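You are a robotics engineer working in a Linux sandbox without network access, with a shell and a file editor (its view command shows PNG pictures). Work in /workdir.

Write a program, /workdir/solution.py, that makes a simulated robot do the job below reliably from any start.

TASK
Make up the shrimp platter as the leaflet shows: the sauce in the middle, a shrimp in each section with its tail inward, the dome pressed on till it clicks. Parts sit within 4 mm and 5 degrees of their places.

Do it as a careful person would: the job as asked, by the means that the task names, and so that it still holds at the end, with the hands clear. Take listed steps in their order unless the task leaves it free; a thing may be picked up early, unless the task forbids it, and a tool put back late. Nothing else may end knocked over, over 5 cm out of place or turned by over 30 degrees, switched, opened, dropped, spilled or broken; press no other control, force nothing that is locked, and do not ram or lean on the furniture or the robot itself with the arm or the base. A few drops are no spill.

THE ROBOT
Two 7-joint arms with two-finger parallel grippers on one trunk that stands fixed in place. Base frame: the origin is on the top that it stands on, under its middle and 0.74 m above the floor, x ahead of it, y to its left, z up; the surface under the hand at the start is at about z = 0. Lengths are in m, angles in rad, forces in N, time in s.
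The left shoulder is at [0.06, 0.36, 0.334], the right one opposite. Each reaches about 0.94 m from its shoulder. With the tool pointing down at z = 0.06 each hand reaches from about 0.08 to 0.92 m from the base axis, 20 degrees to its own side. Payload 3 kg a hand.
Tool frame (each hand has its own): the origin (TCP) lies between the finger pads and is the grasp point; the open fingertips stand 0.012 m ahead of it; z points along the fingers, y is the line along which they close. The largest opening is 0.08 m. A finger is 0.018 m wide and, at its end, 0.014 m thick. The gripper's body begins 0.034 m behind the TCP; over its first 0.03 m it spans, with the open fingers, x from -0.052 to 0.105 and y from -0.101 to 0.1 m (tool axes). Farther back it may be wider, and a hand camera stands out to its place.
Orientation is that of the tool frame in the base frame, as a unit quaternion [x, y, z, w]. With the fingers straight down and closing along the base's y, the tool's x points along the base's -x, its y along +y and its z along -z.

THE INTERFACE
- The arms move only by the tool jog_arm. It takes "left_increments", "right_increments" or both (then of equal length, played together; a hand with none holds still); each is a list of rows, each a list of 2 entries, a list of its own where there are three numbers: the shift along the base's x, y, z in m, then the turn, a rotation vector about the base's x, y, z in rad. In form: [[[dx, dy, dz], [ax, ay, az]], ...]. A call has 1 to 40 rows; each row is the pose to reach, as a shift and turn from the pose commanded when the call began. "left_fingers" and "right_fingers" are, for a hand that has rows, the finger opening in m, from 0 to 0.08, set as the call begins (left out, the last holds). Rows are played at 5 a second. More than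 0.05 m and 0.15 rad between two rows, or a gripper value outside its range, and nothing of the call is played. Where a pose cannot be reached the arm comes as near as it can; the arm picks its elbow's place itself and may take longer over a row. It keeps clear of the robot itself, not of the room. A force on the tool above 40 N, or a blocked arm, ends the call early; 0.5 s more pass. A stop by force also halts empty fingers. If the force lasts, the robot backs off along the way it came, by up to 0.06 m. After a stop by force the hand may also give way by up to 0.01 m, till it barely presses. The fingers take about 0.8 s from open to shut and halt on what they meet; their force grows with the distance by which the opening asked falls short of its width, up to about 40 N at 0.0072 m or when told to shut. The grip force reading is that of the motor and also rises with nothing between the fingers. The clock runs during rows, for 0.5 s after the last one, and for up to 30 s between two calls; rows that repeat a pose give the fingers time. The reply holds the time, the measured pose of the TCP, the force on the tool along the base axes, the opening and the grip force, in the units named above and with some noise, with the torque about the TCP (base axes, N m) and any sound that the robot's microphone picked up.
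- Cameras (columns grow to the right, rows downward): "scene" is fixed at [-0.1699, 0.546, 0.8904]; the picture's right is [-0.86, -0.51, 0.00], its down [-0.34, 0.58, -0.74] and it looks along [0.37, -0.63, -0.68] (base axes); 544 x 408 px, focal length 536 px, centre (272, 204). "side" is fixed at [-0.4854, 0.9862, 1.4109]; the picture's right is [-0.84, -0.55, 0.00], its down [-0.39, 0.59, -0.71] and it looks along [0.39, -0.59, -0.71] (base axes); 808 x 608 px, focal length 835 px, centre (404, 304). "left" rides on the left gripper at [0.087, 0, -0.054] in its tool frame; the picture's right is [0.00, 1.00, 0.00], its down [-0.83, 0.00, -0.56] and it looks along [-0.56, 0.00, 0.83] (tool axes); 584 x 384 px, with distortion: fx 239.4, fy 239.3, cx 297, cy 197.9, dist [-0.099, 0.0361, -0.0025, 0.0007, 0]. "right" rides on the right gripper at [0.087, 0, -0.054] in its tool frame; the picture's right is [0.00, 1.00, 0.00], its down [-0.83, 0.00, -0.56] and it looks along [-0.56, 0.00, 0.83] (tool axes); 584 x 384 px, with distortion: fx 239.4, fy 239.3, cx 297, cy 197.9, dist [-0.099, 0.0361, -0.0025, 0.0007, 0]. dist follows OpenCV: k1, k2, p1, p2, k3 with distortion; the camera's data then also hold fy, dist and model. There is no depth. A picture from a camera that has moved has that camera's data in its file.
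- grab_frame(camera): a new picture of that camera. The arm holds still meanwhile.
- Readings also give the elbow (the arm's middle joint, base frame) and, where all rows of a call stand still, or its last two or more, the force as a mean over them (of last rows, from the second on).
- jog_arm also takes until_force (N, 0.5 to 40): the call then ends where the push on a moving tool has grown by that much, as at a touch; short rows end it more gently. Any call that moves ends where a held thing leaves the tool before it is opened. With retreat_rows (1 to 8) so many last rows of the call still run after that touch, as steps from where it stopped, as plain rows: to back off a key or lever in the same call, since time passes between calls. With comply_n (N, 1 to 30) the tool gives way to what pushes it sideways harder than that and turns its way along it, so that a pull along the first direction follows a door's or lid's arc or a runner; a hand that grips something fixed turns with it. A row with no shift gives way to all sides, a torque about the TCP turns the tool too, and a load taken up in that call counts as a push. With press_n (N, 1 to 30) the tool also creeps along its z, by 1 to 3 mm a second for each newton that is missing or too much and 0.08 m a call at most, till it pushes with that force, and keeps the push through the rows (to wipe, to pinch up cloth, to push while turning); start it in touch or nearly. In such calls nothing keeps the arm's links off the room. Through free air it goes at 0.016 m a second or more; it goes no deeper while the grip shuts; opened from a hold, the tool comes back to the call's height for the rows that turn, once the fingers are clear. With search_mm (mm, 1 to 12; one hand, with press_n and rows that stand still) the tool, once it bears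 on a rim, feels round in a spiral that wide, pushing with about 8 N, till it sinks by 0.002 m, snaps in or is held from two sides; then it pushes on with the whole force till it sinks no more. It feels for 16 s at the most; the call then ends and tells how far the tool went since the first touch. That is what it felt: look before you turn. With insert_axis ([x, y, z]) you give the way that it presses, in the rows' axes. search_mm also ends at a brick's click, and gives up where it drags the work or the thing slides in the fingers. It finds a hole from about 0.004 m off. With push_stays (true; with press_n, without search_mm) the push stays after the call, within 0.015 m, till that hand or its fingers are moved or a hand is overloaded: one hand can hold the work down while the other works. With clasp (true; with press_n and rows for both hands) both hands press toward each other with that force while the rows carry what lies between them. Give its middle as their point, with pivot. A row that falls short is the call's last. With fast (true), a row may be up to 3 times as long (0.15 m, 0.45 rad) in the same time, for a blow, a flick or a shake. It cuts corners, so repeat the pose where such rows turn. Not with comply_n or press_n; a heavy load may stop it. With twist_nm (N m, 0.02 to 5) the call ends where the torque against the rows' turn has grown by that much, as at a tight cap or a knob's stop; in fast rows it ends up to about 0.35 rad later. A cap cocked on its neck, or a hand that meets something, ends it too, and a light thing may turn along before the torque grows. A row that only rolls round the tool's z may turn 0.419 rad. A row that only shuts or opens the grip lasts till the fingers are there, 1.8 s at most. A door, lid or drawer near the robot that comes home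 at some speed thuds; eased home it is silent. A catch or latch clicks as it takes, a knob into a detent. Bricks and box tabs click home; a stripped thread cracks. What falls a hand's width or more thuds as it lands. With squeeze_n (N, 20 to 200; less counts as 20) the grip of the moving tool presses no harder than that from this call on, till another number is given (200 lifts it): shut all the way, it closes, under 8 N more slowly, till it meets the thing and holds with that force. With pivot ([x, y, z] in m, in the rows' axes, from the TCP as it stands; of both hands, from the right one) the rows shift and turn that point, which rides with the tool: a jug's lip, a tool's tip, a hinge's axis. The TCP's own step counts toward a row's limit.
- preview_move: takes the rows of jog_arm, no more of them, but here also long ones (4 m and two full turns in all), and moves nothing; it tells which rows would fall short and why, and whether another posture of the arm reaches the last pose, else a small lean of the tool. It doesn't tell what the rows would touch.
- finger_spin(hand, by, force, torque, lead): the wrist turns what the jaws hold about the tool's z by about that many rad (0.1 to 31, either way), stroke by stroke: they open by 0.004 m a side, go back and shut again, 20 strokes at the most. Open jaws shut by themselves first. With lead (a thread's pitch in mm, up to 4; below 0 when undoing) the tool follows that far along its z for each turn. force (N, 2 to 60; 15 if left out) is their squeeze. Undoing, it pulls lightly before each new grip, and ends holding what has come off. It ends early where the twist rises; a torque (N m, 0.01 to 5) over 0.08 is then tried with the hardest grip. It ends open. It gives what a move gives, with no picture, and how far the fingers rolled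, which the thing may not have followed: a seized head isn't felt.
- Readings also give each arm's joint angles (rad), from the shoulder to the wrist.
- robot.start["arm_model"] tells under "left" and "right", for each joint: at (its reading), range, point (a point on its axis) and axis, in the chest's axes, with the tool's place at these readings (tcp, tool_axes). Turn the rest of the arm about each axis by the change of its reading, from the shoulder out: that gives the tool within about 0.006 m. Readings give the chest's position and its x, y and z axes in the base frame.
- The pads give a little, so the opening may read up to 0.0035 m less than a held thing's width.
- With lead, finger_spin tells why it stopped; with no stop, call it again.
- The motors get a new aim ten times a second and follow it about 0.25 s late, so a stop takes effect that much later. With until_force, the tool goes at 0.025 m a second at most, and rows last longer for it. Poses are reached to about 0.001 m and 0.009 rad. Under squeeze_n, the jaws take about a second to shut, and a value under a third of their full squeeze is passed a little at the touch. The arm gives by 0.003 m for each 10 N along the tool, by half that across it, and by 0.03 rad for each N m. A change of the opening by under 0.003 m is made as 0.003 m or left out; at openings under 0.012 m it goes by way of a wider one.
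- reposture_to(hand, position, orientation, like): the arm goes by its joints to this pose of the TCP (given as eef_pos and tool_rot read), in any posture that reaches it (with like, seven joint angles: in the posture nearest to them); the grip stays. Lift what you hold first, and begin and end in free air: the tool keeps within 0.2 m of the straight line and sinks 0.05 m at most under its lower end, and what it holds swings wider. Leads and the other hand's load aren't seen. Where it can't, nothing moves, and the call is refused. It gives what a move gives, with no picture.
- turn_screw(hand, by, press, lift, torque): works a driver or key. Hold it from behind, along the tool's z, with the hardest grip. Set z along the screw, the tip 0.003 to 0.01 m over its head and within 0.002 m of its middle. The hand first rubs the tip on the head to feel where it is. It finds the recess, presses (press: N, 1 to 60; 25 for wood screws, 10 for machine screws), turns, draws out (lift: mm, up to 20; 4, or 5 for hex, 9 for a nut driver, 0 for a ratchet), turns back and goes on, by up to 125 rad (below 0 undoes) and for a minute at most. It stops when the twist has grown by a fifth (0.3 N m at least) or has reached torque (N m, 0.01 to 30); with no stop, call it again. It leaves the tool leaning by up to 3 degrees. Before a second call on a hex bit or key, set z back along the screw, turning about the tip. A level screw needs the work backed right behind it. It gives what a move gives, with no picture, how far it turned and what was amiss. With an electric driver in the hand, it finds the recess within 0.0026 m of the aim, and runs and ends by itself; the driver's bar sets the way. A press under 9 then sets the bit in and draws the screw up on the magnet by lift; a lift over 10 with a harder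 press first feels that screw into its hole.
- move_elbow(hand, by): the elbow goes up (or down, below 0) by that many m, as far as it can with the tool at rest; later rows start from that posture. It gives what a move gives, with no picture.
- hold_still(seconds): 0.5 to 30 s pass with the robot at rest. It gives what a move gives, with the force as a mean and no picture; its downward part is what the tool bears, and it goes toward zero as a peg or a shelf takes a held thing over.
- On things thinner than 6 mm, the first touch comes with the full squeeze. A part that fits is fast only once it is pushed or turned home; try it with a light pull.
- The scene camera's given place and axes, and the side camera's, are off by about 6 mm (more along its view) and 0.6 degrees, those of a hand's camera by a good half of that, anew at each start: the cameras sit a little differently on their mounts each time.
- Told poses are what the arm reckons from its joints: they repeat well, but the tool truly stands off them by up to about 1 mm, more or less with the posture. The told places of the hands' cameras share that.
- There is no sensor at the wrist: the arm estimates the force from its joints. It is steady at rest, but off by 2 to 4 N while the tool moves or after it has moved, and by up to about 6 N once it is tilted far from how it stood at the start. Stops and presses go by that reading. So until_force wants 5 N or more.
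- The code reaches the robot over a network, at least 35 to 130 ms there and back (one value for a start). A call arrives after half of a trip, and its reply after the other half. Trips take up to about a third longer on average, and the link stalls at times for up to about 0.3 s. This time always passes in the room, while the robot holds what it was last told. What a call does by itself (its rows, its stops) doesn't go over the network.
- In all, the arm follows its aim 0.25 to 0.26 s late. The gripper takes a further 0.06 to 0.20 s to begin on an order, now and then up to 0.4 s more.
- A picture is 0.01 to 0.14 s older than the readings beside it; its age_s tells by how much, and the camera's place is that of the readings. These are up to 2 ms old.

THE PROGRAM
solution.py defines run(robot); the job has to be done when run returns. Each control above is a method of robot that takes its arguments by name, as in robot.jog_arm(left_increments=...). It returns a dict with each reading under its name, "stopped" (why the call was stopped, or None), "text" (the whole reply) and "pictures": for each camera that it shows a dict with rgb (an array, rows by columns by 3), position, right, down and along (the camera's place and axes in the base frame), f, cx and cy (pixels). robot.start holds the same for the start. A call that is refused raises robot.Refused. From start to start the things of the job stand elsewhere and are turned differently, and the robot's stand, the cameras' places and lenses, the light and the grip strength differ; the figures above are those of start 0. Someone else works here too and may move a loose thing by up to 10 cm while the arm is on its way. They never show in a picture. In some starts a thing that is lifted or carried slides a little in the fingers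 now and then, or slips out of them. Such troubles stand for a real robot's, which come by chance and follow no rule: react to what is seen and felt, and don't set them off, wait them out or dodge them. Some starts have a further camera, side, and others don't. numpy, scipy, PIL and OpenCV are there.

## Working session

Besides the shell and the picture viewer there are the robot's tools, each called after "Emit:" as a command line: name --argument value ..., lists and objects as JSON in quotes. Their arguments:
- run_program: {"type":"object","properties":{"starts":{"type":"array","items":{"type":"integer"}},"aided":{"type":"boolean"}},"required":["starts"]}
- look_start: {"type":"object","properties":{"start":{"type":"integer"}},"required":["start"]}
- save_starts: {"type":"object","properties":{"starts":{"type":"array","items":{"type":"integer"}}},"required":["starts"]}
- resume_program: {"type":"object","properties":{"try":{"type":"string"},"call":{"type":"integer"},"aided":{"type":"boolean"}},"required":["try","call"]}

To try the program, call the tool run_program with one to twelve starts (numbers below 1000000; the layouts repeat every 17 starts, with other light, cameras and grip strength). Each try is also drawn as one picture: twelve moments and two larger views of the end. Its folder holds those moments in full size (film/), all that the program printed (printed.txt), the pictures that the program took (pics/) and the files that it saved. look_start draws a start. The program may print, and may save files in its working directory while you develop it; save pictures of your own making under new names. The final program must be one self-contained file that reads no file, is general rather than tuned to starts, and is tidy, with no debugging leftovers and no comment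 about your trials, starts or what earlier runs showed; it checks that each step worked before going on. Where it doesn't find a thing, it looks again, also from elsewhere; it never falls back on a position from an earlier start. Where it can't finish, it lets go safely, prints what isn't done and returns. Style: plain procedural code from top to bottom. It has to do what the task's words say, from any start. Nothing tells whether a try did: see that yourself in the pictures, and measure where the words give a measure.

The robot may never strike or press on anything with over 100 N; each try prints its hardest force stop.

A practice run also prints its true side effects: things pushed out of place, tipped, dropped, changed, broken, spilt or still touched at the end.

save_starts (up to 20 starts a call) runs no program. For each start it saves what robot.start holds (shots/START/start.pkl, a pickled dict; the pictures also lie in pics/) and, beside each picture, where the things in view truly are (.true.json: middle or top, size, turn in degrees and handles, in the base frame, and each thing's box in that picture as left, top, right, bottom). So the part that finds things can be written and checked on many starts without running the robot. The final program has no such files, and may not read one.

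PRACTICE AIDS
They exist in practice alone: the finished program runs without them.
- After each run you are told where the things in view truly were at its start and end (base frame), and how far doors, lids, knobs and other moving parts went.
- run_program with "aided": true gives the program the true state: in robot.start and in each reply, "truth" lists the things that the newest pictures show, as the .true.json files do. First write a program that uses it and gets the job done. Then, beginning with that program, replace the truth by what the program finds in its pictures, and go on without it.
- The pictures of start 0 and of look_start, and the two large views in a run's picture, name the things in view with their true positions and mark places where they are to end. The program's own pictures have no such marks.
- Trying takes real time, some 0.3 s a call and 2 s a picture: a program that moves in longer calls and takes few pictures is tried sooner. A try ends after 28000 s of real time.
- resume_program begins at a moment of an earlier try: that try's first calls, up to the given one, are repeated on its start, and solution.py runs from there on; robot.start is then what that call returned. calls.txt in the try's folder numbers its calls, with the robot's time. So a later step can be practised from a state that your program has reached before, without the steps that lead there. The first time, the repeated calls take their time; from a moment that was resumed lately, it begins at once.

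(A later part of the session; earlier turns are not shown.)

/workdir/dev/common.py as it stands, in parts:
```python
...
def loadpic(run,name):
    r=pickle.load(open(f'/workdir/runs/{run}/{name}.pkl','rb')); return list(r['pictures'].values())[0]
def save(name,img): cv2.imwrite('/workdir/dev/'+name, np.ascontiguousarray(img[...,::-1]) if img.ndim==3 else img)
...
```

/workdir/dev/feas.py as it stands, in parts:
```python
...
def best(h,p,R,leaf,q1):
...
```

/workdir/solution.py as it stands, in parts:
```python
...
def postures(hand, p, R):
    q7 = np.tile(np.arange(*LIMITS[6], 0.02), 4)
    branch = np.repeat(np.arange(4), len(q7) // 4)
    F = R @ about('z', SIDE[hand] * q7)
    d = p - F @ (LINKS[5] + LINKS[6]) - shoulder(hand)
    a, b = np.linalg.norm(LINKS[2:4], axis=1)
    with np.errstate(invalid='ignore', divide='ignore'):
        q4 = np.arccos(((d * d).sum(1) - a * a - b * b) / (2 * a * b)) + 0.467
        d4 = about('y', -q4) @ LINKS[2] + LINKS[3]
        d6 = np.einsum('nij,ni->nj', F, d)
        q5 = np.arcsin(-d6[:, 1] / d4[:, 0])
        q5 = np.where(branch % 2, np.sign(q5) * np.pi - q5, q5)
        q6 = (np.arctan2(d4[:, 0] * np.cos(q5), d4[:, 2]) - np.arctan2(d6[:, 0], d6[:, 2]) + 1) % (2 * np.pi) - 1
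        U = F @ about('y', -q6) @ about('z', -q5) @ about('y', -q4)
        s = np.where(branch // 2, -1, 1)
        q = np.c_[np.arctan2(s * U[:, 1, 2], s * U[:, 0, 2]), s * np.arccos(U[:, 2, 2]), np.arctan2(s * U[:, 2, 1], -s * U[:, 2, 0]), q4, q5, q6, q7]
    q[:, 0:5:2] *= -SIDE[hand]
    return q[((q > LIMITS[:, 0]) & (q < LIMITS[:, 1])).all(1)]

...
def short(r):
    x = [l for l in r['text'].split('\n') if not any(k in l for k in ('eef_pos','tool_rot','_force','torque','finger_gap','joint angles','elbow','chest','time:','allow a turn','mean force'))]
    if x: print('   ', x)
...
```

```bash
cd /workdir; grep -v "stops so far" runs/008_start5/printed.txt | head -42 | cut -c1-420
```

```text
move left [0.5172 0.2381 0.42  ] err [-0.4 -0.6  0.1] [ 0.   -0.23  0.  ] stop None t 1.4 F [0.5, 0.6, -0.6] gap 0.0799 0.1 []
move right [ 0.4087 -0.2727  0.42  ] err [-0.7 -0.3  0.3] [ 0.   -0.23  0.  ] stop None t 2.8 F [0.9, 0.8, -0.6] gap 0.0799 0.1 []
rep left [0.25 0.6  0.42] q [-0.74 -0.82 -0.12  2.56 -0.09  1.41 -0.01] dq [ 0.01 -0.   -0.01  0.   -0.01  0.    0.  ] err [-0.3  0.  -0.2] 0.22 t 5.0 real 1.5 None
rep right [0.23 0.   0.04] q [ 0.86  0.3   0.2   2.69 -0.34  0.17 -0.19] dq [-0.01  0.    0.01 -0.   -0.02  0.    0.01] err [-0.3  0.5  0.3] 0.0 t 7.4 real 1.8 None
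PROBE right [0.23 0.   0.04] [-0.12, 0, 0] right hand would fall short: row 33, 34, 35, 36, 37, 38, 39, 40 (row 33: the arm would meet the robot's body; short by 0.003 m and 0.0 rad; no clear posture reaches the last pose from here; it does with the tool turned by [0.0, 0.262, 0.0] rad about the base axes) ['stopped', 'right hand would fall short', 'truth', 'pictures']
rep right [0.23 0.   0.04] q [ 1.19  0.29 -0.04  2.7   0.08  0.16  1.07] dq [ 0.01 -0.   -0.    0.    0.01  0.   -0.01] err [ 0.1 -0.4 -0.1] 0.16 t 10.1 real 1.8 None
PROBE right [ 0.23 -0.    0.04] [-0.12, 0, 0] right hand would fall short: row 35, 36, 37, 38, 39, 40 (row 35: the arm would meet the robot's body; short by 0.005 m and 0.0 rad; no clear posture reaches the last pose from here; it does with the tool turned by [-0.192, 0.192, 0.0] rad about the base axes) ['stopped', 'right hand would fall short', 'truth', 'pictures']
rep right [0.2  0.   0.04] q [ 0.84  0.29  0.25  2.71 -0.45  0.16 -1.61] dq [-0.05  0.01  0.04 -0.01 -0.08  0.01  0.06] err [ 0.3 -0.1 -0.3] 0.28 t 14.6 real 2.2 None
PROBE right [ 0.2  -0.    0.04] [-0.12, 0, 0] right hand would fall short: row 40 (row 40: the arm would meet the robot's body; short by 0.006 m and 0.0 rad; no clear posture reaches the last pose from here; it does with the tool turned by [-0.192, 0.192, 0.0] rad about the base axes) ['stopped', 'right hand would fall short', 'truth', 'pictures']
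rep right [ 0.44  -0.102  0.116] q [ 0.7   0.16 -0.09  2.54  0.03  0.45  0.57] dq [-0.02  0.    0.01  0.   -0.    0.   -0.  ] err [ 0.  -0.8 -0.2] 0.16 t 18.5 real 1.9 None
move right [ 0.44  -0.102  0.038] err [ 0.5  0.9 -0.2] [0.   0.11 0.23] stop None t 20.9 F [-0.3, 1.3, 0.4] gap 0.0799 0.1 []
move right [ 0.44  -0.102  0.038] err [0.3 0.9 0. ] [ 0.    0.   -0.34] stop None t 22.2 F [-0.3, 0.7, 0.6] gap 0.0559 0.1 []
move right [ 0.44  -0.102  0.038] err [ 0.3  0.9 -0.1] [ 0.    0.   -0.34] stop None t 23.5 F [-0.2, 0.8, 0.8] gap 0.0552 13.2 []
move right [ 0.44  -0.102  0.038] err [ 0.3  0.9 -0.1] [ 0.    0.   -0.34] stop None t 24.5 F [-0.6, 0.7, 0.9] gap 0.055 25.7 []
move right [ 0.44  -0.102  0.086] err [-0.2  0.8  0.6] [ 0.    0.   -0.34] stop None t 25.8 F [0.0, 0.1, -1.2] gap 0.055 25.2 []
rep right [0.365 0.148 0.082] q [ 1.03  0.52  0.    2.05 -0.    0.57  1.03] dq [-0.02  0.    0.02 -0.   -0.01  0.    0.01] err [ 0.9 -0.4 -0.2] 0.11 t 28.1 real 2.8 None
[{'name': 'cocktail sauce cup', 'centre': [0.366, 0.148, 0.07], 'size': [0.056, 0.056, 0.036], 'yaw': 82.0, 'tilt': 0, 'foot_top_z': [0.052, 0.088]}]
move right [0.365 0.148 0.049] err [-1.3  0.   0.4] [-0.11  0.    0.  ] stop None t 30.4 F [0.2, 1.0, -0.1] gap 0.055 25.4 []
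move right [0.365 0.148 0.033] err [-1.   0.6  3.7] [0. 0. 0.] stop stopped in row 10 (right hand): the force on the tool changed by as much as was asked; the commanded pose now lies on the row's line, as far along as the tool got t 33.1 F [1.1, 1.2, 1.4] gap 0.055 25.4 []
    ["stopped in row 10 (right hand): the force on the tool changed by as much as was asked; the commanded pose now lies on the row's line, as far along as the tool got"]
move right [0.364  0.1486 0.0367] err [0. 0. 0.] [0. 0. 0.] stop None t 34.3 F [0.8, 0.9, 1.5] gap 0.0799 0.0 []
move right [0.365 0.148 0.117] err [-0.2 -0.1  0.1] [0. 0. 0.] stop None t 35.9 F [0.2, 0.6, -1.7] gap 0.0799 0.0 []
[{'name': 'cocktail sauce cup', 'centre': [0.364, 0.149, 0.025], 'size': [0.056, 0.056, 0.036], 'yaw': 82.0, 'tilt': 0, 'foot_top_z': [0.007, 0.043]}]
rep right [ 0.45 -0.2   0.2 ] q [ 0.71 -0.16 -0.33  2.63 -0.09  0.66  0.45] dq [-0.03 -0.    0.03  0.    0.01 -0.   -0.01] err [-0.4 -0.2  0.6] 0.34 t 37.8 real 1.2 None
rep right [ 0.652 -0.2    0.168] q [ 0.4   0.4  -0.14  1.97  0.08  0.77  0.21] dq [ 0.01 -0.02 -0.01  0.01  0.   -0.    0.  ] err [-2.7  0.6  5.9] 0.46 t 39.9 real 1.5 stopped (right hand): the force on the tool passed its limit at 40 N (the readings are from after the stop); the commanded pose is now the measured one
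rep right [ 0.45 -0.2   0.2 ] q [ 0.4  -0.16 -0.01  2.64 -0.    0.66  0.39] dq [-0.01 -0.    0.    0.    0.01 -0.   -0.  ] err [ 0.3 -0.3 -0.1] 0.34 t 41.7 real 1.3 None
rep right [ 0.25 -0.6   0.42] q [-0.71 -0.83 -0.14  2.56 -0.11  1.41  0.01] dq [ 0.01 -0.   -0.01  0.   -0.01  0.    0.  ] err [-0.5  0.3  0.2] 0.22 t 44.3 real 2.2 None
rep left [0.327 0.444 0.168] q [ 0.35 -0.71 -0.89  3.04 -0.81  0.78  0.23] dq [ 0.02 -0.01 -0.03 -0.   -0.02  0.02  0.02] err [-0.2  0.  -0.7] 0.28 t 46.9 real 1.3 None
move left [0.327 0.444 0.078] err [ 0.4 -0.1 20.5] [-0.11  0.11 -0.23] stop None t 50.6 F [-0.2, 1.1, 1.1] gap 0.0799 0.1 []
move left [0.327 0.444 0.078] err [ 0.4 -0.3 20.5] [-0.11  0.11 -0.23] stop None t 52.2 F [0.3, 0.5, 0.2] gap 0.0317 0.1 []
move left [0.327 0.444 0.078] err [ 0.4 -0.3 20.4] [-0.11  0.11 -0.23] stop None t 53.5 F [0.2, 0.5, 0.3] gap 0.0276 0.0 []
move left [0.327 0.444 0.078] err [ 0.4 -0.3 20.4] [-0.11  0.11 -0.23] stop None t 54.8 F [0.2, 0.5, 0.3] gap 0.0235 0.1 []
move left [0.327 0.444 0.078] err [ 0.4 -0.3 20.3] [-0.11  0.11 -0.23] stop None t 56.1 F [0.3, 0.5, 0.3] gap 0.0197 0.0 []
move left [0.327 0.444 0.078] err [ 0.4 -0.3 20.3] [-0.11  0.11 -0.23] stop None t 57.3 F [0.3, 0.5, 0.3] gap 0.0 25.7 []
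move left [0.327 0.444 0.148] err [ 0.1  0.7 20.5] [-0.11  0.11 -0.23] stop None t 59.5 F [-0.9, 1.9, -0.8] gap 0.0 25.9 []
[{'name': 'clear platter dome', 'centre': [0.327, 0.444, 0.042], 'size': [0.26, 0.26, 0.084], 'yaw': -85.0, 'tilt': 0, 'foot_top_z': [0.0, 0.084]}]
move left [0.365 0.148 0.148] err [ 0.6 -0.1 20.3] [ 0.11  0.   -0.11] stop None t 63.3 F [-0.9, 1.5, 0.7] gap 0.0 25.4 []
move left [0.365 0.148 0.11 ] err [ 0.5 -0.3 20.3] [ 0.    0.   -0.11] stop None t 64.8 F [-0.8, 0.4, 0.5] gap 0.0 25.7 []
move left [0.365 0.148 0.078] err [ 0.4  0.2 21. ] [ 0.    0.   -0.11] stop None t 70.0 F [0.3, 0.8, 0.6] gap 0.0 25.6 []
[{'name': 'clear platter dome', 'centre': [0.327, 0.444, 0.042], 'size': [0.26, 0.26, 0.084], 'yaw': -85.0, 'tilt': 0, 'foot_top_z': [0.0, 0.084]}]
8 [0.3649, 0.1485, 0.0786] [0.2, 1.2, 0.9]
14 [0.3653, 0.1476, 0.0553] [-4.9, 3.7, 17.3]
```

```bash
cd /workdir/dev; python -c "
from common import *
ims=[loadpic('008_start5',n)['rgb'] for n in ('m0','c1','c3','d0','d1','d7')]
save('m1.png',np.vstack([np.hstack(ims[:3]),np.hstack(ims[3:])]))"; tail -5 ../runs/008_start5/printed.txt | cut -c1-300
```

```text
    ['stops so far: 1, the hardest at 40 N']
28 [0.3654, 0.1476, 0.0553] [-8.0, 2.9, 28.8]
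[{'name': 'clear platter dome', 'centre': [0.327, 0.444, 0.042], 'size': [0.26, 0.26, 0.084], 'yaw': -85.0, 'tilt': 0, 'foot_top_z': [0.0, 0.084]}] ['stopped', 'text', 'taken', 'truth', 'pictures']
move left [0.3654 0.1476 0.0553] err [ 0.1 -0.2  0. ] [-0.11  0.   -0.11] stop stopped in row 1 (left hand): the force on the tool passed its limit at 40 N (the readings are from after the stop); the commanded pose is now the measured one t 82.0 F [-0.4, 2.2, 2.0] gap 0.0401 0.5 []
move left [0.365 0.148 0.188] err [   0.5   -0.2 -132.6] [0.11 0.   0.  ] stop stopped in row 1 (left hand): the force on the tool passed its limit at 40 N (the readings are from after the stop); the commanded pose is now the measured one t 82.7 F [-0.5, 1.3, -0.2] gap 0.0288 0.0 []
```

View /workdir/dev/m1.png

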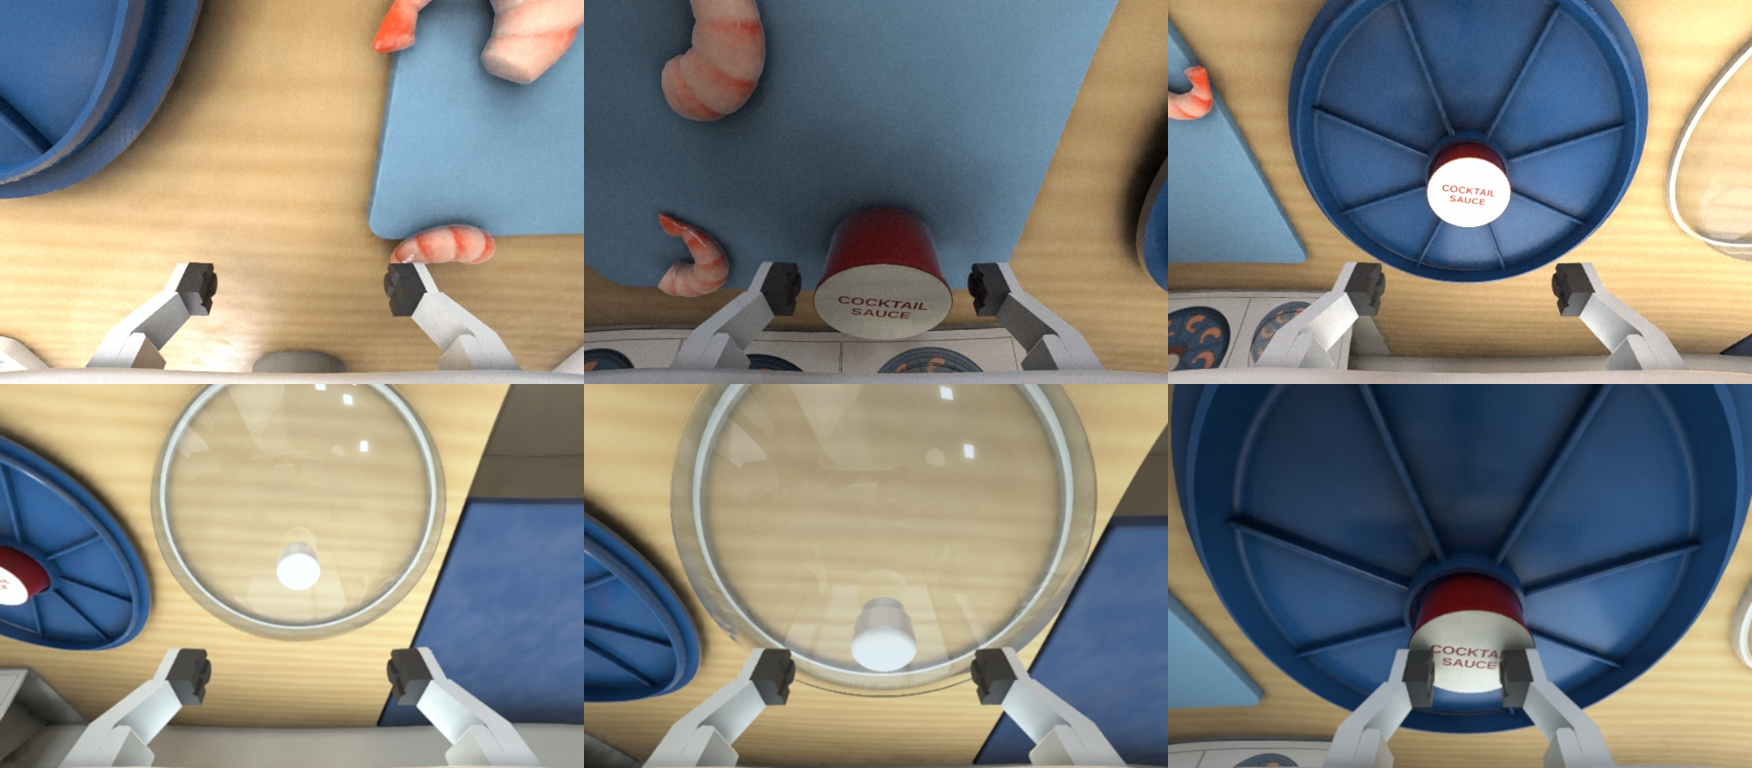

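```bash
cd /workdir/dev; cat > p0_head.py <<'EOF'
"""Makes up the shrimp platter: the sauce cup, then eight shrimps, then the dome.

Everything is found with the hand cameras. Lengths are in m, angles in rad, in the base frame.
"""
from types import SimpleNamespace

import cv2
import numpy as np
from numpy.linalg import norm
from scipy import ndimage
from scipy.optimize import least_squares
from scipy.spatial.distance import cdist
from scipy.spatial.transform import Rotation


class Trouble(Exception):
    """A step didn't work; the caller looks again and tries anew."""


EOF
cat > p1_arm.py <<'EOF'
# ---------------------------------------------------------------- the arms

SIDE = {'left': 1, 'right': -1}
OTHER = {'left': 'right', 'right': 'left'}
UP = np.array([0.0, 0.0, 1.0])
LIMITS = np.array([[-2.862, 2.862], [-1.728, 1.728], [-2.862, 2.862], [0.55, 3.037],
                   [-2.862, 2.862], [-0.576, 3.124], [-3.648, 2.077]])
LINKS = np.array([[0, 0, 0], [0, 0, 0], [0.0825, 0, 0.316], [-0.0825, 0, 0.384],
                  [0, 0, 0], [-0.088, 0, 0.107], [0, 0, 0.1]])
PARKED = np.array([-0.9, -0.2, 0.0, 2.2, 0.0, 1.7, 0.0])
CAMERA_ON_TOOL = np.array([0.087, 0, -0.054])


def chain(first, last, count):
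    return np.linspace(first, last, count).tolist()


# Balls (x, y, z, radius) that stand for the seven links, each in the frame that link_frames gives.
LINK_BALLS = [
    chain([0, -0.075, 0, 0.056], [0, 0.075, 0, 0.056], 3),
    chain([0, 0, 0.1, 0.058], [0, 0, 0.25, 0.056], 3),
    chain([0, -0.06, 0, 0.053], [0, 0.06, 0, 0.053], 3),
    chain([0, 0, -0.3, 0.056], [0, 0, -0.21, 0.055], 2) + [[0, 0, 0, 0.05]],
    chain([0, 0.055, -0.15, 0.04], [0, 0.08, 0, 0.047], 4),
    chain([0, 0, -0.15, 0.046], [0, 0, -0.035, 0.046], 4),
    chain([0, -0.072, -0.066, 0.034], [0, 0.072, -0.066, 0.034], 5)
    + [[0.085, 0, -0.06, 0.026], [0.045, 0, -0.08, 0.025], [0, 0.06, -0.12, 0.025], [0, -0.06, -0.12, 0.025]]]
BALLS = np.concatenate(LINK_BALLS)
LINK_OF_BALL = np.repeat(np.arange(7), [len(balls) for balls in LINK_BALLS])
# The same for what doesn't move: the mast with its bracket, and the arms' feet.
STAND_BALLS = np.array(
    [[0, 0, 0.02, 0.05]] + chain([0.035, 0, 0.095, 0.026], [-0.07, 0, 0.095, 0.026], 4)
    + chain([-0.005, 0, 0.14, 0.028], [-0.17, 0, 0.9, 0.028], 16)
    + [ball for y in (-0.36, 0.36) for ball in [[0.05, y, 0, 0.085], [0, y, 0.01, 0.092]]
       + chain([0.06, y, 0.08, 0.062], [0.06, y, 0.28, 0.058], 5)])


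def about(axis, angle):
    """Rotation matrices about a base axis, one for each angle."""
    angle = np.asarray(angle, float)
    i, j = {'x': (1, 2), 'y': (2, 0), 'z': (0, 1)}[axis]
    matrix = np.zeros(angle.shape + (3, 3)) + np.eye(3)
    matrix[..., i, i] = matrix[..., j, j] = np.cos(angle)
    matrix[..., j, i], matrix[..., i, j] = np.sin(angle), -np.sin(angle)
    return matrix


def wrap(angle, period=2 * np.pi):
    return (angle + period / 2) % period - period / 2


def pointing_down(yaw, pitch=0.0, roll=0.0):
    """The tool's axes with the fingers down; a pitch above 0 swings them away from the camera."""
    return about('z', yaw) @ about('y', np.pi - pitch) @ about('x', roll)


def shoulder(hand):
    return np.array([0.06, 0.36 * SIDE[hand], 0.334])


def link_frames(hand, q):
    """Place and axes after each joint, for one posture or many; the last is the tool's."""
    p, R, frames = shoulder(hand), np.eye(3), []
    for k, axis in enumerate('zyzyzyz'):
        R = R @ about(axis, q[..., k] * (-SIDE[hand] if axis == 'z' else 1))
        p = p + R @ LINKS[k]
        frames.append((p, R))
    return frames


def postures(hand, p, R):
    """The joint angles that put the tool at this pose, sampled along the last joint."""
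    last = np.arange(*LIMITS[6], 0.02)
    q7, branch = np.tile(last, 4), np.repeat(np.arange(4), len(last))
    flange = R @ about('z', SIDE[hand] * q7)
    reach = p - flange @ (LINKS[5] + LINKS[6]) - shoulder(hand)
    upper, fore = norm(LINKS[2:4], axis=1)
    with np.errstate(invalid='ignore', divide='ignore'):
        q4 = np.arccos(((reach ** 2).sum(1) - upper ** 2 - fore ** 2) / (2 * upper * fore)) + 0.467
        at_elbow = about('y', -q4) @ LINKS[2] + LINKS[3]
        at_wrist = np.einsum('nij,ni->nj', flange, reach)
        q5 = np.arcsin(-at_wrist[:, 1] / at_elbow[:, 0])
        q5 = np.where(branch % 2, np.sign(q5) * np.pi - q5, q5)
        q6 = np.arctan2(at_elbow[:, 0] * np.cos(q5), at_elbow[:, 2]) - np.arctan2(at_wrist[:, 0], at_wrist[:, 2])
        q6 = wrap(q6 - 2) + 2
        arm = flange @ about('y', -q6) @ about('z', -q5) @ about('y', -q4)
        s = np.where(branch // 2, -1, 1)
        q = np.c_[np.arctan2(s * arm[:, 1, 2], s * arm[:, 0, 2]), s * np.arccos(arm[:, 2, 2]),
                  np.arctan2(s * arm[:, 2, 1], -s * arm[:, 2, 0]), q4, q5, q6, q7]
    q[:, 0:5:2] *= -SIDE[hand]
    return q[((q > LIMITS[:, 0]) & (q < LIMITS[:, 1])).all(1)]


def ball_places(frames):
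    return np.concatenate([p[..., None, :] + BALLS[LINK_OF_BALL == k, :3] @ np.swapaxes(R, -1, -2)
                           for k, (p, R) in enumerate(frames)], -2)


def robot_gap(hand, P, other_q):
    """How far the arm's balls P (postures, balls, 3) stay from the rest of the robot."""
    radius = BALLS[:, 3]
    fixed = np.r_[STAND_BALLS, np.c_[ball_places(link_frames(OTHER[hand], other_q)), radius]]
    outer = LINK_OF_BALL >= 2
    gap = (cdist(P[:, outer].reshape(-1, 3), fixed[:, :3]) - fixed[:, 3]).min(1).reshape(len(P), -1)
    gap = (gap - radius[outer]).min(1)
    for a, b in ((LINK_OF_BALL >= 4, LINK_OF_BALL <= 1), (LINK_OF_BALL == 6, LINK_OF_BALL == 3)):
        gap = np.minimum(gap, (norm(P[:, a, None] - P[:, None, b], axis=3) - radius[a, None] - radius[b]).min((1, 2)))
    return gap


def room_gap(job, P):
    """How far points stay from the leaning leaflet and from the wall behind it."""
    local = (P - job.leaflet.foot) @ about('z', job.leaflet.yaw)
    face = -0.866 * local[..., 0] + 0.5 * local[..., 2]
    beside = np.maximum(abs(local[..., 1]) - job.leaflet.half_width, local[..., 2] - 0.27)
    return np.minimum(np.maximum(face, beside), job.leaflet.foot[0] + 0.16 - P[..., 0])


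def strain(job, hand, Q):
    """The cost of postures: it grows near a joint's end and near anything the arm could meet."""
    P = ball_places(link_frames(hand, Q))
    robot = robot_gap(hand, P, PARKED)
    room = (np.minimum(room_gap(job, P), P[..., 2] - 0.012) - BALLS[:, 3]).min(1)
    slack = np.minimum(Q - LIMITS[:, 0], LIMITS[:, 1] - Q).min(1)
    cost = 0.5 * abs(Q[:, 4]) + 0.15 * abs(Q[:, 2]) + 0.1 * abs(Q[:, 0]) + 1.0 * (Q[:, 1] > 1.3)
    for gap, comfortable in ((robot, 0.04), (room, 0.03), (slack, 0.2)):
        cost += 4 * np.clip(1 - gap / comfortable, 0, None) ** 2
    return np.where((robot > -0.005) & (room > 0.004) & (slack > 0.03), cost, np.inf)


def easiest_posture(job, hand, p, R, near=None):
    """The cost and the joint angles of the easiest posture for a pose; the cost is inf if there is none."""
    Q = postures(hand, p, R)
    if near is not None:
        Q = Q[abs(Q - near).max(1) < 0.8]
    if not len(Q):
        return np.inf, None
    Q = Q[::max(1, len(Q) // 40)]
    cost = strain(job, hand, Q) + (0 if near is None else 2 * norm(Q - near, axis=1))
    return cost.min(), Q[cost.argmin()]


def approach_posture(job, hand, p, R, back):
    """The same for a pose that is come to in a straight line; the posture is that of the line's start."""
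    cost, q = easiest_posture(job, hand, p, R)
    if cost < np.inf:
        more, q = easiest_posture(job, hand, p + back, R, q)
        cost += 0.3 * more
    return cost, q


EOF
cat > p2_move.py <<'EOF'
# ---------------------------------------------------------------- moving

def command(job, control, **arguments):
    job.now = getattr(job.robot, control)(**arguments)
    return job.now


def joints(job, hand):
    return np.array(job.now[hand + '_joint angles'])


def tool_pose(job, hand):
    return np.array(job.now[hand + '_eef_pos']), Rotation.from_quat(job.now[hand + '_tool_rot']).as_matrix()


def rows_to(job, hand, p, R, step):
    here, axes = tool_pose(job, hand)
    shift, turn = p - here, Rotation.from_matrix(R @ axes.T).as_rotvec()
    count = int(np.clip(np.ceil(max(norm(shift) / step, norm(turn) / 0.1)), 1, 40))
    return {hand + '_increments': [[(shift * k / count).tolist(), (turn * k / count).tolist()]
                                   for k in range(1, count + 1)]}


def slide(job, hand, p, R, step=0.02, opening=None, **options):
    """Moves the tool in a straight line and returns by how much it fell short."""
    if opening is not None:
        options[hand + '_fingers'] = float(opening)
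    command(job, 'jog_arm', **rows_to(job, hand, p, R, step), **options)
    return norm(tool_pose(job, hand)[0] - p)


def feel_down(job, hand, p, R):
    """Goes the last of the way slowly and stops at a touch; returns by how much it fell short."""
    return slide(job, hand, p, R, step=0.0015, until_force=5)


def in_reach(job, hand, p, R):
    return 'fall short' not in job.robot.preview_move(**rows_to(job, hand, p, R, 0.01))['text']


def set_fingers(job, hand, opening):
    """Opens or shuts the fingers with the arm at rest, and returns the gap that they come to."""
    command(job, 'jog_arm', **{hand + '_increments': [[[0, 0, 0], [0, 0, 0]]] * 2, hand + '_fingers': float(opening)})
    return job.now[hand + '_finger_gap']


def way_gaps(job, hand, Q):
    """For postures along a way: the gaps to the robot and to the room, with fingers and load included."""
    frames = link_frames(hand, Q)
    P = ball_places(frames)
    robot = robot_gap(hand, P, joints(job, OTHER[hand]))
    p, R = frames[-1]
    P = np.concatenate([P, p[:, None] + np.array([[0, -0.04, 0], [0, 0.04, 0]]) @ np.swapaxes(R, 1, 2)], 1)
    radius = np.r_[BALLS[:, 3], 0.022, 0.022]
    gap = np.minimum(room_gap(job, P), P[..., 2] - 0.035)
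    if job.dome is not None:
        gap = np.minimum(gap, np.maximum(norm(P[..., :2] - job.dome[:2], axis=2) - 0.13, P[..., 2] - 0.085))
    return robot, (gap - radius).min(1)


def way_is_free(job, hand, a, b):
    """Whether the joints can turn evenly from a to b; near the ends the arm may be as tight as it is there."""
    Q = np.linspace(a, b, int(abs(b - a).max() / 0.04) + 3)
    gone, to_go = norm(Q - a, axis=1), norm(Q - b, axis=1)
    for gap in way_gaps(job, hand, Q):
        least = np.minimum(np.minimum(gap[0] + 0.02 * gone, gap[-1] + 0.02 * to_go) - 0.004, 0.02)
        if (gap < least).any():
            return False
    return True


def find_way(job, hand, goal, direct):
    """The postures to pass through, ending with the goal."""
    start = joints(job, hand)
    if direct and way_is_free(job, hand, start, goal):
        return [goal]
    for spread in (0.1, 0.2, 0.4, 0.6, 0.9):
        vias = start + (goal - start) * job.random.random((150, 1)) + spread * job.random.standard_normal((150, 7))
        vias = np.clip(vias, LIMITS[:, 0] + 0.1, LIMITS[:, 1] - 0.1)
        vias = vias[np.minimum(*way_gaps(job, hand, vias)) > 0.03]
        for via in vias[np.argsort(norm(vias - start, axis=1) + norm(vias - goal, axis=1))]:
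            if way_is_free(job, hand, start, via) and way_is_free(job, hand, via, goal):
                return [via, goal]
    raise Trouble('no free way for the arm')


def swing(job, hand, goal):
    """Takes the arm to a posture by its joints, in legs short enough to keep to the way that was checked."""
    for attempt in range(4):
        try:
            for stop in find_way(job, hand, goal, direct=attempt == 0):
                start = joints(job, hand)
                legs = int(abs(stop - start)[:6].max() / 1.3) + 1
                for q in np.linspace(start, stop, legs + 1)[1:]:
                    p, R = link_frames(hand, q)[-1]
                    reply = command(job, 'reposture_to', hand=hand, position=p.tolist(),
                                    orientation=Rotation.from_matrix(R).as_quat().tolist(), like=q.tolist())
                    if reply['stopped']:
                        raise Trouble(reply['stopped'])
            return
        except job.robot.Refused:
            continue
    raise Trouble('the arm refuses the way')


def park(job, hand):
    if abs(joints(job, hand) - PARKED).max() > 0.2:
        swing(job, hand, PARKED)


def travel(job, hand, q):
    """Brings one arm to a posture, with the other one out of its way."""
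    park(job, OTHER[hand])
    swing(job, hand, q)


def view_pose(camera, yaw, pitch):
    R = pointing_down(yaw, pitch)
    return np.array(camera) - R @ CAMERA_ON_TOOL, R


EOF
cat > collect.py <<'EOF'
import pickle, time
def snap(job, hand, name):
    r = job.robot.grab_frame(camera=hand); r['now'] = {k: v for k, v in job.now.items() if k not in ('pictures', 'truth', 'arm_model')}
    pickle.dump(r, open(name + '.pkl', 'wb')); return r
def run(robot):
    job = SimpleNamespace(robot=robot, now=robot.start, random=np.random.default_rng(0), dome=None,
        leaflet=SimpleNamespace(foot=np.array([0.48, 0, 0]), yaw=0.0, half_width=1.0))
    T = {repr(o['centre']): o for o in robot.start['truth']}
    for h in SIDE:
        p, R = tool_pose(job, h)
        slide(job, h, np.array([0.42, SIDE[h] * max(0.25, SIDE[h] * p[1]), 0.40]), R, step=0.04)
    for h in SIDE:
        for k, (x, y, z, yaw, pitch) in enumerate(((0.36, 0.44, 0.45, 0, -0.35), (0.38, 0.10, 0.45, 0, -0.35), (0.20, 0.15, 0.40, 0.5, -0.6))):
            c, q = easiest_posture(job, h, *view_pose([x, SIDE[h] * y, z], -SIDE[h] * yaw, pitch))
            travel(job, h, q); r = snap(job, h, f's{h[0]}{k}')
            T.update({repr(o['centre']): o for o in r['truth']})
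    T = list(T.values()); pickle.dump(T, open('truth.pkl', 'wb'))
    g = lambda n: [o for o in T if n in o['name']]
    L = g('platter leaflet')[0]; job.leaflet = SimpleNamespace(foot=np.array([L['centre'][0] - 0.0965, L['centre'][1], 0]), yaw=np.radians(L['yaw'] + 90), half_width=0.22)
    job.dome = np.array(g('dome')[0]['centre']); P = np.array(g('blue shrimp')[0]['centre'])
    for h in ('right', 'left'):
        toward = np.arctan2(*(P - shoulder(h))[1::-1])
        for k, (turn, dist, pitch) in enumerate(((-1.4, 0.27, -0.35), (0, 0.21, -0.45), (1.4, 0.27, -0.35), (0, 0.38, -0.2))):
            R = pointing_down(toward + turn, pitch); along = R @ [-0.56, 0, 0.83]
            aim = P + R @ [-0.83, 0, -0.56] * dist * 0.2
            c, q = easiest_posture(job, h, *view_pose(aim - along * dist, toward + turn, pitch))
            if c < np.inf: travel(job, h, q); snap(job, h, f'p{h[0]}{k}')
            else: print('no platter view', h, k)
    plans = []
    for n, o in enumerate(g('cooked') + g('cocktail') + g('dome')):
        y = np.radians(o['yaw']); c = np.array(o['centre']); best = []
        if 'cooked' in o['name']: opts = [((-3.7, 7), 95, 0, 0)] + [((5, -2), d, pt, 3 + abs(pt) / 10) for d in (115, 135, 155, 180) for pt in (0, -15, 15, -30, 30)]; dz = 0.0075
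        else: opts = [((0, 0), d, pt, abs(pt) / 10) for d in range(0, 180, 30) for pt in (0, -15)]; dz = 0.012 if 'cock' in o['name'] else 0.036
        for (gx, gy), d, pt, extra in opts:
            for h in SIDE:
                for f in (0, np.pi):
                    R = pointing_down(y + np.radians(d - 90) + f, np.radians(pt)); p = c + about('z', y) @ [gx / 1000, gy / 1000, dz]
                    cost, q = approach_posture(job, h, p, R, -0.07 * R[:, 2]); best.append((cost + extra, h, d, pt, p, R, q, n, o))
        plans.append(min(best, key=lambda a: a[0]))
    for cost, h, d, pt, p, R, q, n, o in sorted(plans, key=lambda a: a[1]):
        if cost == np.inf: print('NO PLAN', o['centre']); continue
        t = time.time()
        try: travel(job, h, q)
        except Trouble as e: print('TROUBLE', o['centre'], h, d, pt, np.round(q, 2), e); continue
        ok = in_reach(job, h, p, R); dq = abs(joints(job, h) - q).max()
        if not ok or dq > 0.15 or cost > 4: print('plan', o['name'][:6], o['centre'][:2], h, d, pt, round(cost, 1), 'q5 %.1f' % q[4], 'reach', ok, 'dq %.2f' % dq)
        snap(job, h, f'h{n}')
        slide(job, h, p - 0.12 * R[:, 2], R); snap(job, h, f'u{n}')
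EOF
cat > build.sh <<'EOF'
#!/bin/bash
cd /workdir/dev; cat "$@" > ../solution.py; python -m pyflakes ../solution.py 2>/dev/null; python -m py_compile ../solution.py
EOF
chmod +x build.sh; ./build.sh p0_head.py p1_arm.py p2_move.py collect.py
```

```text
(no output)
```

Emit:
run_program --starts '[1,7]' --aided true

```text
start 1: the program ran to its end; ended at 98 s after 85 calls; force stops 0; side effects: none; picture: runs/009_start1/film.png
truly, at the start (base frame, m): blue shrimp platter middle [0.538, 0.191, 0.012], turned 92.0 degrees; cocktail sauce cup middle [0.448, -0.027, 0.026], turned -90.0 degrees; cooked shrimp middle [0.252, 0.267, 0.008], turned -2.0 degrees; cooked shrimp middle [0.101, -0.021, 0.008], turned 129.0 degrees; cooked shrimp middle [0.22, -0.239, 0.013], turned 175.0 degrees; cooked shrimp middle [0.35, 0.2, 0.008], turned 110.0 degrees; cooked shrimp middle [0.515, -0.139, 0.012], turned -89.0 degrees; cooked shrimp middle [0.479, -0.252, 0.012], turned 173.0 degrees; cooked shrimp middle [0.277, 0.097, 0.008], turned -113.0 degrees; cooked shrimp middle [0.358, -0.182, 0.016], turned -110.0 degrees; clear platter dome middle [0.284, 0.488, 0.042], turned 84.0 degrees; shrimp platter leaflet middle [0.651, -0.191, 0.133], turned -91.0 degrees; blue cutting board middle [0.358, -0.11, 0.004], turned -90.0 degrees
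truly, at the end (base frame, m): blue shrimp platter middle [0.538, 0.191, 0.012], turned 92.0 degrees; cocktail sauce cup middle [0.448, -0.027, 0.026], turned -90.0 degrees; cooked shrimp middle [0.252, 0.267, 0.008], turned -2.0 degrees; cooked shrimp middle [0.101, -0.021, 0.008], turned 129.0 degrees; cooked shrimp middle [0.22, -0.239, 0.013], turned 175.0 degrees; cooked shrimp middle [0.35, 0.2, 0.008], turned 110.0 degrees; cooked shrimp middle [0.515, -0.139, 0.012], turned -89.0 degrees; cooked shrimp middle [0.479, -0.252, 0.012], turned 173.0 degrees; cooked shrimp middle [0.277, 0.097, 0.008], turned -113.0 degrees; cooked shrimp middle [0.358, -0.182, 0.016], turned -110.0 degrees; clear platter dome middle [0.284, 0.488, 0.042], turned 84.0 degrees; blue cutting board middle [0.358, -0.11, 0.004], turned -90.0 degrees; celery piece middle [0.306, -0.31, 0.017], turned -75.0 degrees; sausage piece middle [0.245, -0.31, 0.02], turned -106.0 degrees; chicken piece middle [0.367, -0.31, 0.02], turned -97.0 degrees
truly, parts that move: small cooker dial turns from 0 (shut) to 180 (open) degrees: 0 at the start, 0 to 0 on the way, 0 at the end
no platter view right 1
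no platter view left 1
TROUBLE [0.101, -0.021, 0.008] left 95 0 [ 1.46  0.11  0.01  2.75 -0.    0.28 -2.47] no free way for the arm
TROUBLE [0.22, -0.239, 0.013] left 95 0 [ 1.66  0.62 -0.37  1.9   0.34  0.68  1.09] the arm refuses the way
TROUBLE [0.448, -0.027, 0.026] left 120 0 [ 0.79  0.36 -0.01  2.23  0.    0.55 -3.41] no free way for the arm
TROUBLE [0.252, 0.267, 0.008] right 95 0 [ 1.15  0.68  0.14  1.76 -0.13  0.71  1.31] the arm refuses the way

start 7: the program ran to its end; ended at 86 s after 79 calls; force stops 0; side effects: none; picture: runs/009_start7/film.png
truly, at the start (base frame, m): blue shrimp platter middle [0.323, 0.133, 0.012], turned -91.0 degrees; cocktail sauce cup middle [0.44, -0.128, 0.026], turned 96.0 degrees; cooked shrimp middle [0.252, -0.144, 0.016], turned -146.0 degrees; cooked shrimp middle [0.052, -0.107, 0.008], turned 101.0 degrees; cooked shrimp middle [0.038, -0.233, 0.008], turned -14.0 degrees; cooked shrimp middle [0.297, -0.058, 0.016], turned -141.0 degrees; cooked shrimp middle [0.356, -0.167, 0.016], turned -108.0 degrees; cooked shrimp middle [0.345, -0.245, 0.016], turned -150.0 degrees; cooked shrimp middle [0.419, -0.329, 0.008], turned -37.0 degrees; cooked shrimp middle [0.453, -0.206, 0.014], turned -99.0 degrees; clear platter dome middle [0.413, 0.483, 0.042], turned -135.0 degrees; shrimp platter leaflet middle [0.59, -0.249, 0.133], turned -89.0 degrees; chicken piece middle [0.317, -0.36, 0.02], turned -97.0 degrees; chicken piece middle [0.317, -0.421, 0.02], turned -71.0 degrees; blue cutting board middle [0.308, -0.16, 0.004], turned -90.0 degrees; small glass lid middle [0.478, -0.575, 0.026], turned -90.0 degrees
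truly, at the end (base frame, m): blue shrimp platter middle [0.323, 0.133, 0.012], turned -91.0 degrees; cocktail sauce cup middle [0.44, -0.128, 0.026], turned 96.0 degrees; cooked shrimp middle [0.252, -0.144, 0.016], turned -146.0 degrees; cooked shrimp middle [0.052, -0.107, 0.008], turned 101.0 degrees; cooked shrimp middle [0.038, -0.233, 0.008], turned -14.0 degrees; cooked shrimp middle [0.297, -0.058, 0.016], turned -141.0 degrees; cooked shrimp middle [0.356, -0.167, 0.016], turned -108.0 degrees; cooked shrimp middle [0.345, -0.245, 0.016], turned -150.0 degrees; cooked shrimp middle [0.419, -0.329, 0.008], turned -37.0 degrees; cooked shrimp middle [0.453, -0.206, 0.014], turned -99.0 degrees; clear platter dome middle [0.413, 0.483, 0.042], turned -135.0 degrees; shrimp platter leaflet middle [0.59, -0.249, 0.133], turned -89.0 degrees; blue cutting board middle [0.308, -0.16, 0.004], turned -90.0 degrees; chicken piece middle [0.317, -0.36, 0.02], turned -97.0 degrees; celery piece middle [0.256, -0.36, 0.017], turned -75.0 degrees; chicken piece middle [0.317, -0.421, 0.02], turned -71.0 degrees
truly, parts that move: small cooker dial turns from 0 (shut) to 180 (open) degrees: 0 at the start, 0 to 0 on the way, 0 at the end
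TROUBLE [0.052, -0.107, 0.008] left 95 0 [ 0.98  0.33  0.56  2.47 -0.42  0.43 -2.53] no free way for the arm
TROUBLE [0.038, -0.233, 0.008] left 180 0 [ 1.59  0.52  0.01  2.04 -0.01  0.58 -0.21] the arm refuses the way
TROUBLE [0.413, 0.483, 0.042] left 60 0 [-0.31 -0.14 -0.03  2.81 -0.01  0.48 -3.21] no free way for the arm
TROUBLE [0.297, -0.058, 0.016] right 95 0 [ 0.91  0.07 -0.02  2.77  0.01  0.3  -3.03] no free way for the arm
```

```bash
cd /workdir/dev; python - <<'EOF'
s=open('p1_arm.py').read()
s=s.replace("PARKED = np.array([-0.9, -0.2, 0.0, 2.2, 0.0, 1.7, 0.0])","PARKED = np.array([[turn, -0.45, 0, 1.6, 0, 2.3, 0] for turn in (-0.8, -1.4, -0.2, -2.0, -2.6, 0.3)])")
s=s.replace("""    chain([0, 0, -0.3, 0.056], [0, 0, -0.21, 0.055], 2) + [[0, 0, 0, 0.05]],
    chain([0, 0.055, -0.15, 0.04], [0, 0.08, 0, 0.047], 4),""","""    chain([0, 0, -0.3, 0.056], [0, 0, -0.21, 0.055], 2),
    chain([0, 0.055, -0.15, 0.04], [0, 0.08, 0, 0.047], 4) + [[0, 0, 0, 0.05]],""")
s=s.replace('''def robot_gap(hand, P, other_q):
    """How far the arm's balls P (postures, balls, 3) stay from the rest of the robot."""
    radius = BALLS[:, 3]
    fixed = np.r_[STAND_BALLS, np.c_[ball_places(link_frames(OTHER[hand], other_q)), radius]]
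''','''def robot_gap(hand, P, other_q=None):
    """How far the arm's balls P (postures, balls, 3) stay from the rest of the robot.

    Without the other arm's posture, that arm counts as a column: it can be turned out of the way.
    """
    radius = BALLS[:, 3]
    if other_q is None:
        other = chain([*shoulder(OTHER[hand]), 0.07], [*shoulder(OTHER[hand])[:2], 0.7, 0.08], 5)
    else:
        other = np.c_[ball_places(link_frames(OTHER[hand], other_q)), radius]
    fixed = np.r_[STAND_BALLS, other]
''')
s=s.replace("robot_gap(hand, P, PARKED)","robot_gap(hand, P)")
open('p1_arm.py','w').write(s)
s=open('p2_move.py').read()
a=s.index("def park("); b=s.index("def view_pose")
s=s[:a]+'''def travel(job, hand, q):
    """Brings one arm to a posture, after parking the other where it leaves the most room."""
    P = ball_places(link_frames(hand, np.array([q, joints(job, hand)])))
    gaps = np.array([np.minimum(robot_gap(hand, P, parked), [0.06, 0.02]).sum() for parked in PARKED])
    away = abs(PARKED - joints(job, OTHER[hand])).max(1)
    best = np.argmax(gaps + 0.004 * (away < 0.2) - 0.0001 * np.arange(len(PARKED)))
    if away[best] > 0.2:
        swing(job, OTHER[hand], PARKED[best])
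    swing(job, hand, q)


'''+s[b:]
open('p2_move.py','w').write(s)
EOF
./build.sh p0_head.py p1_arm.py p2_move.py collect.py
```

```text
(no output)
```

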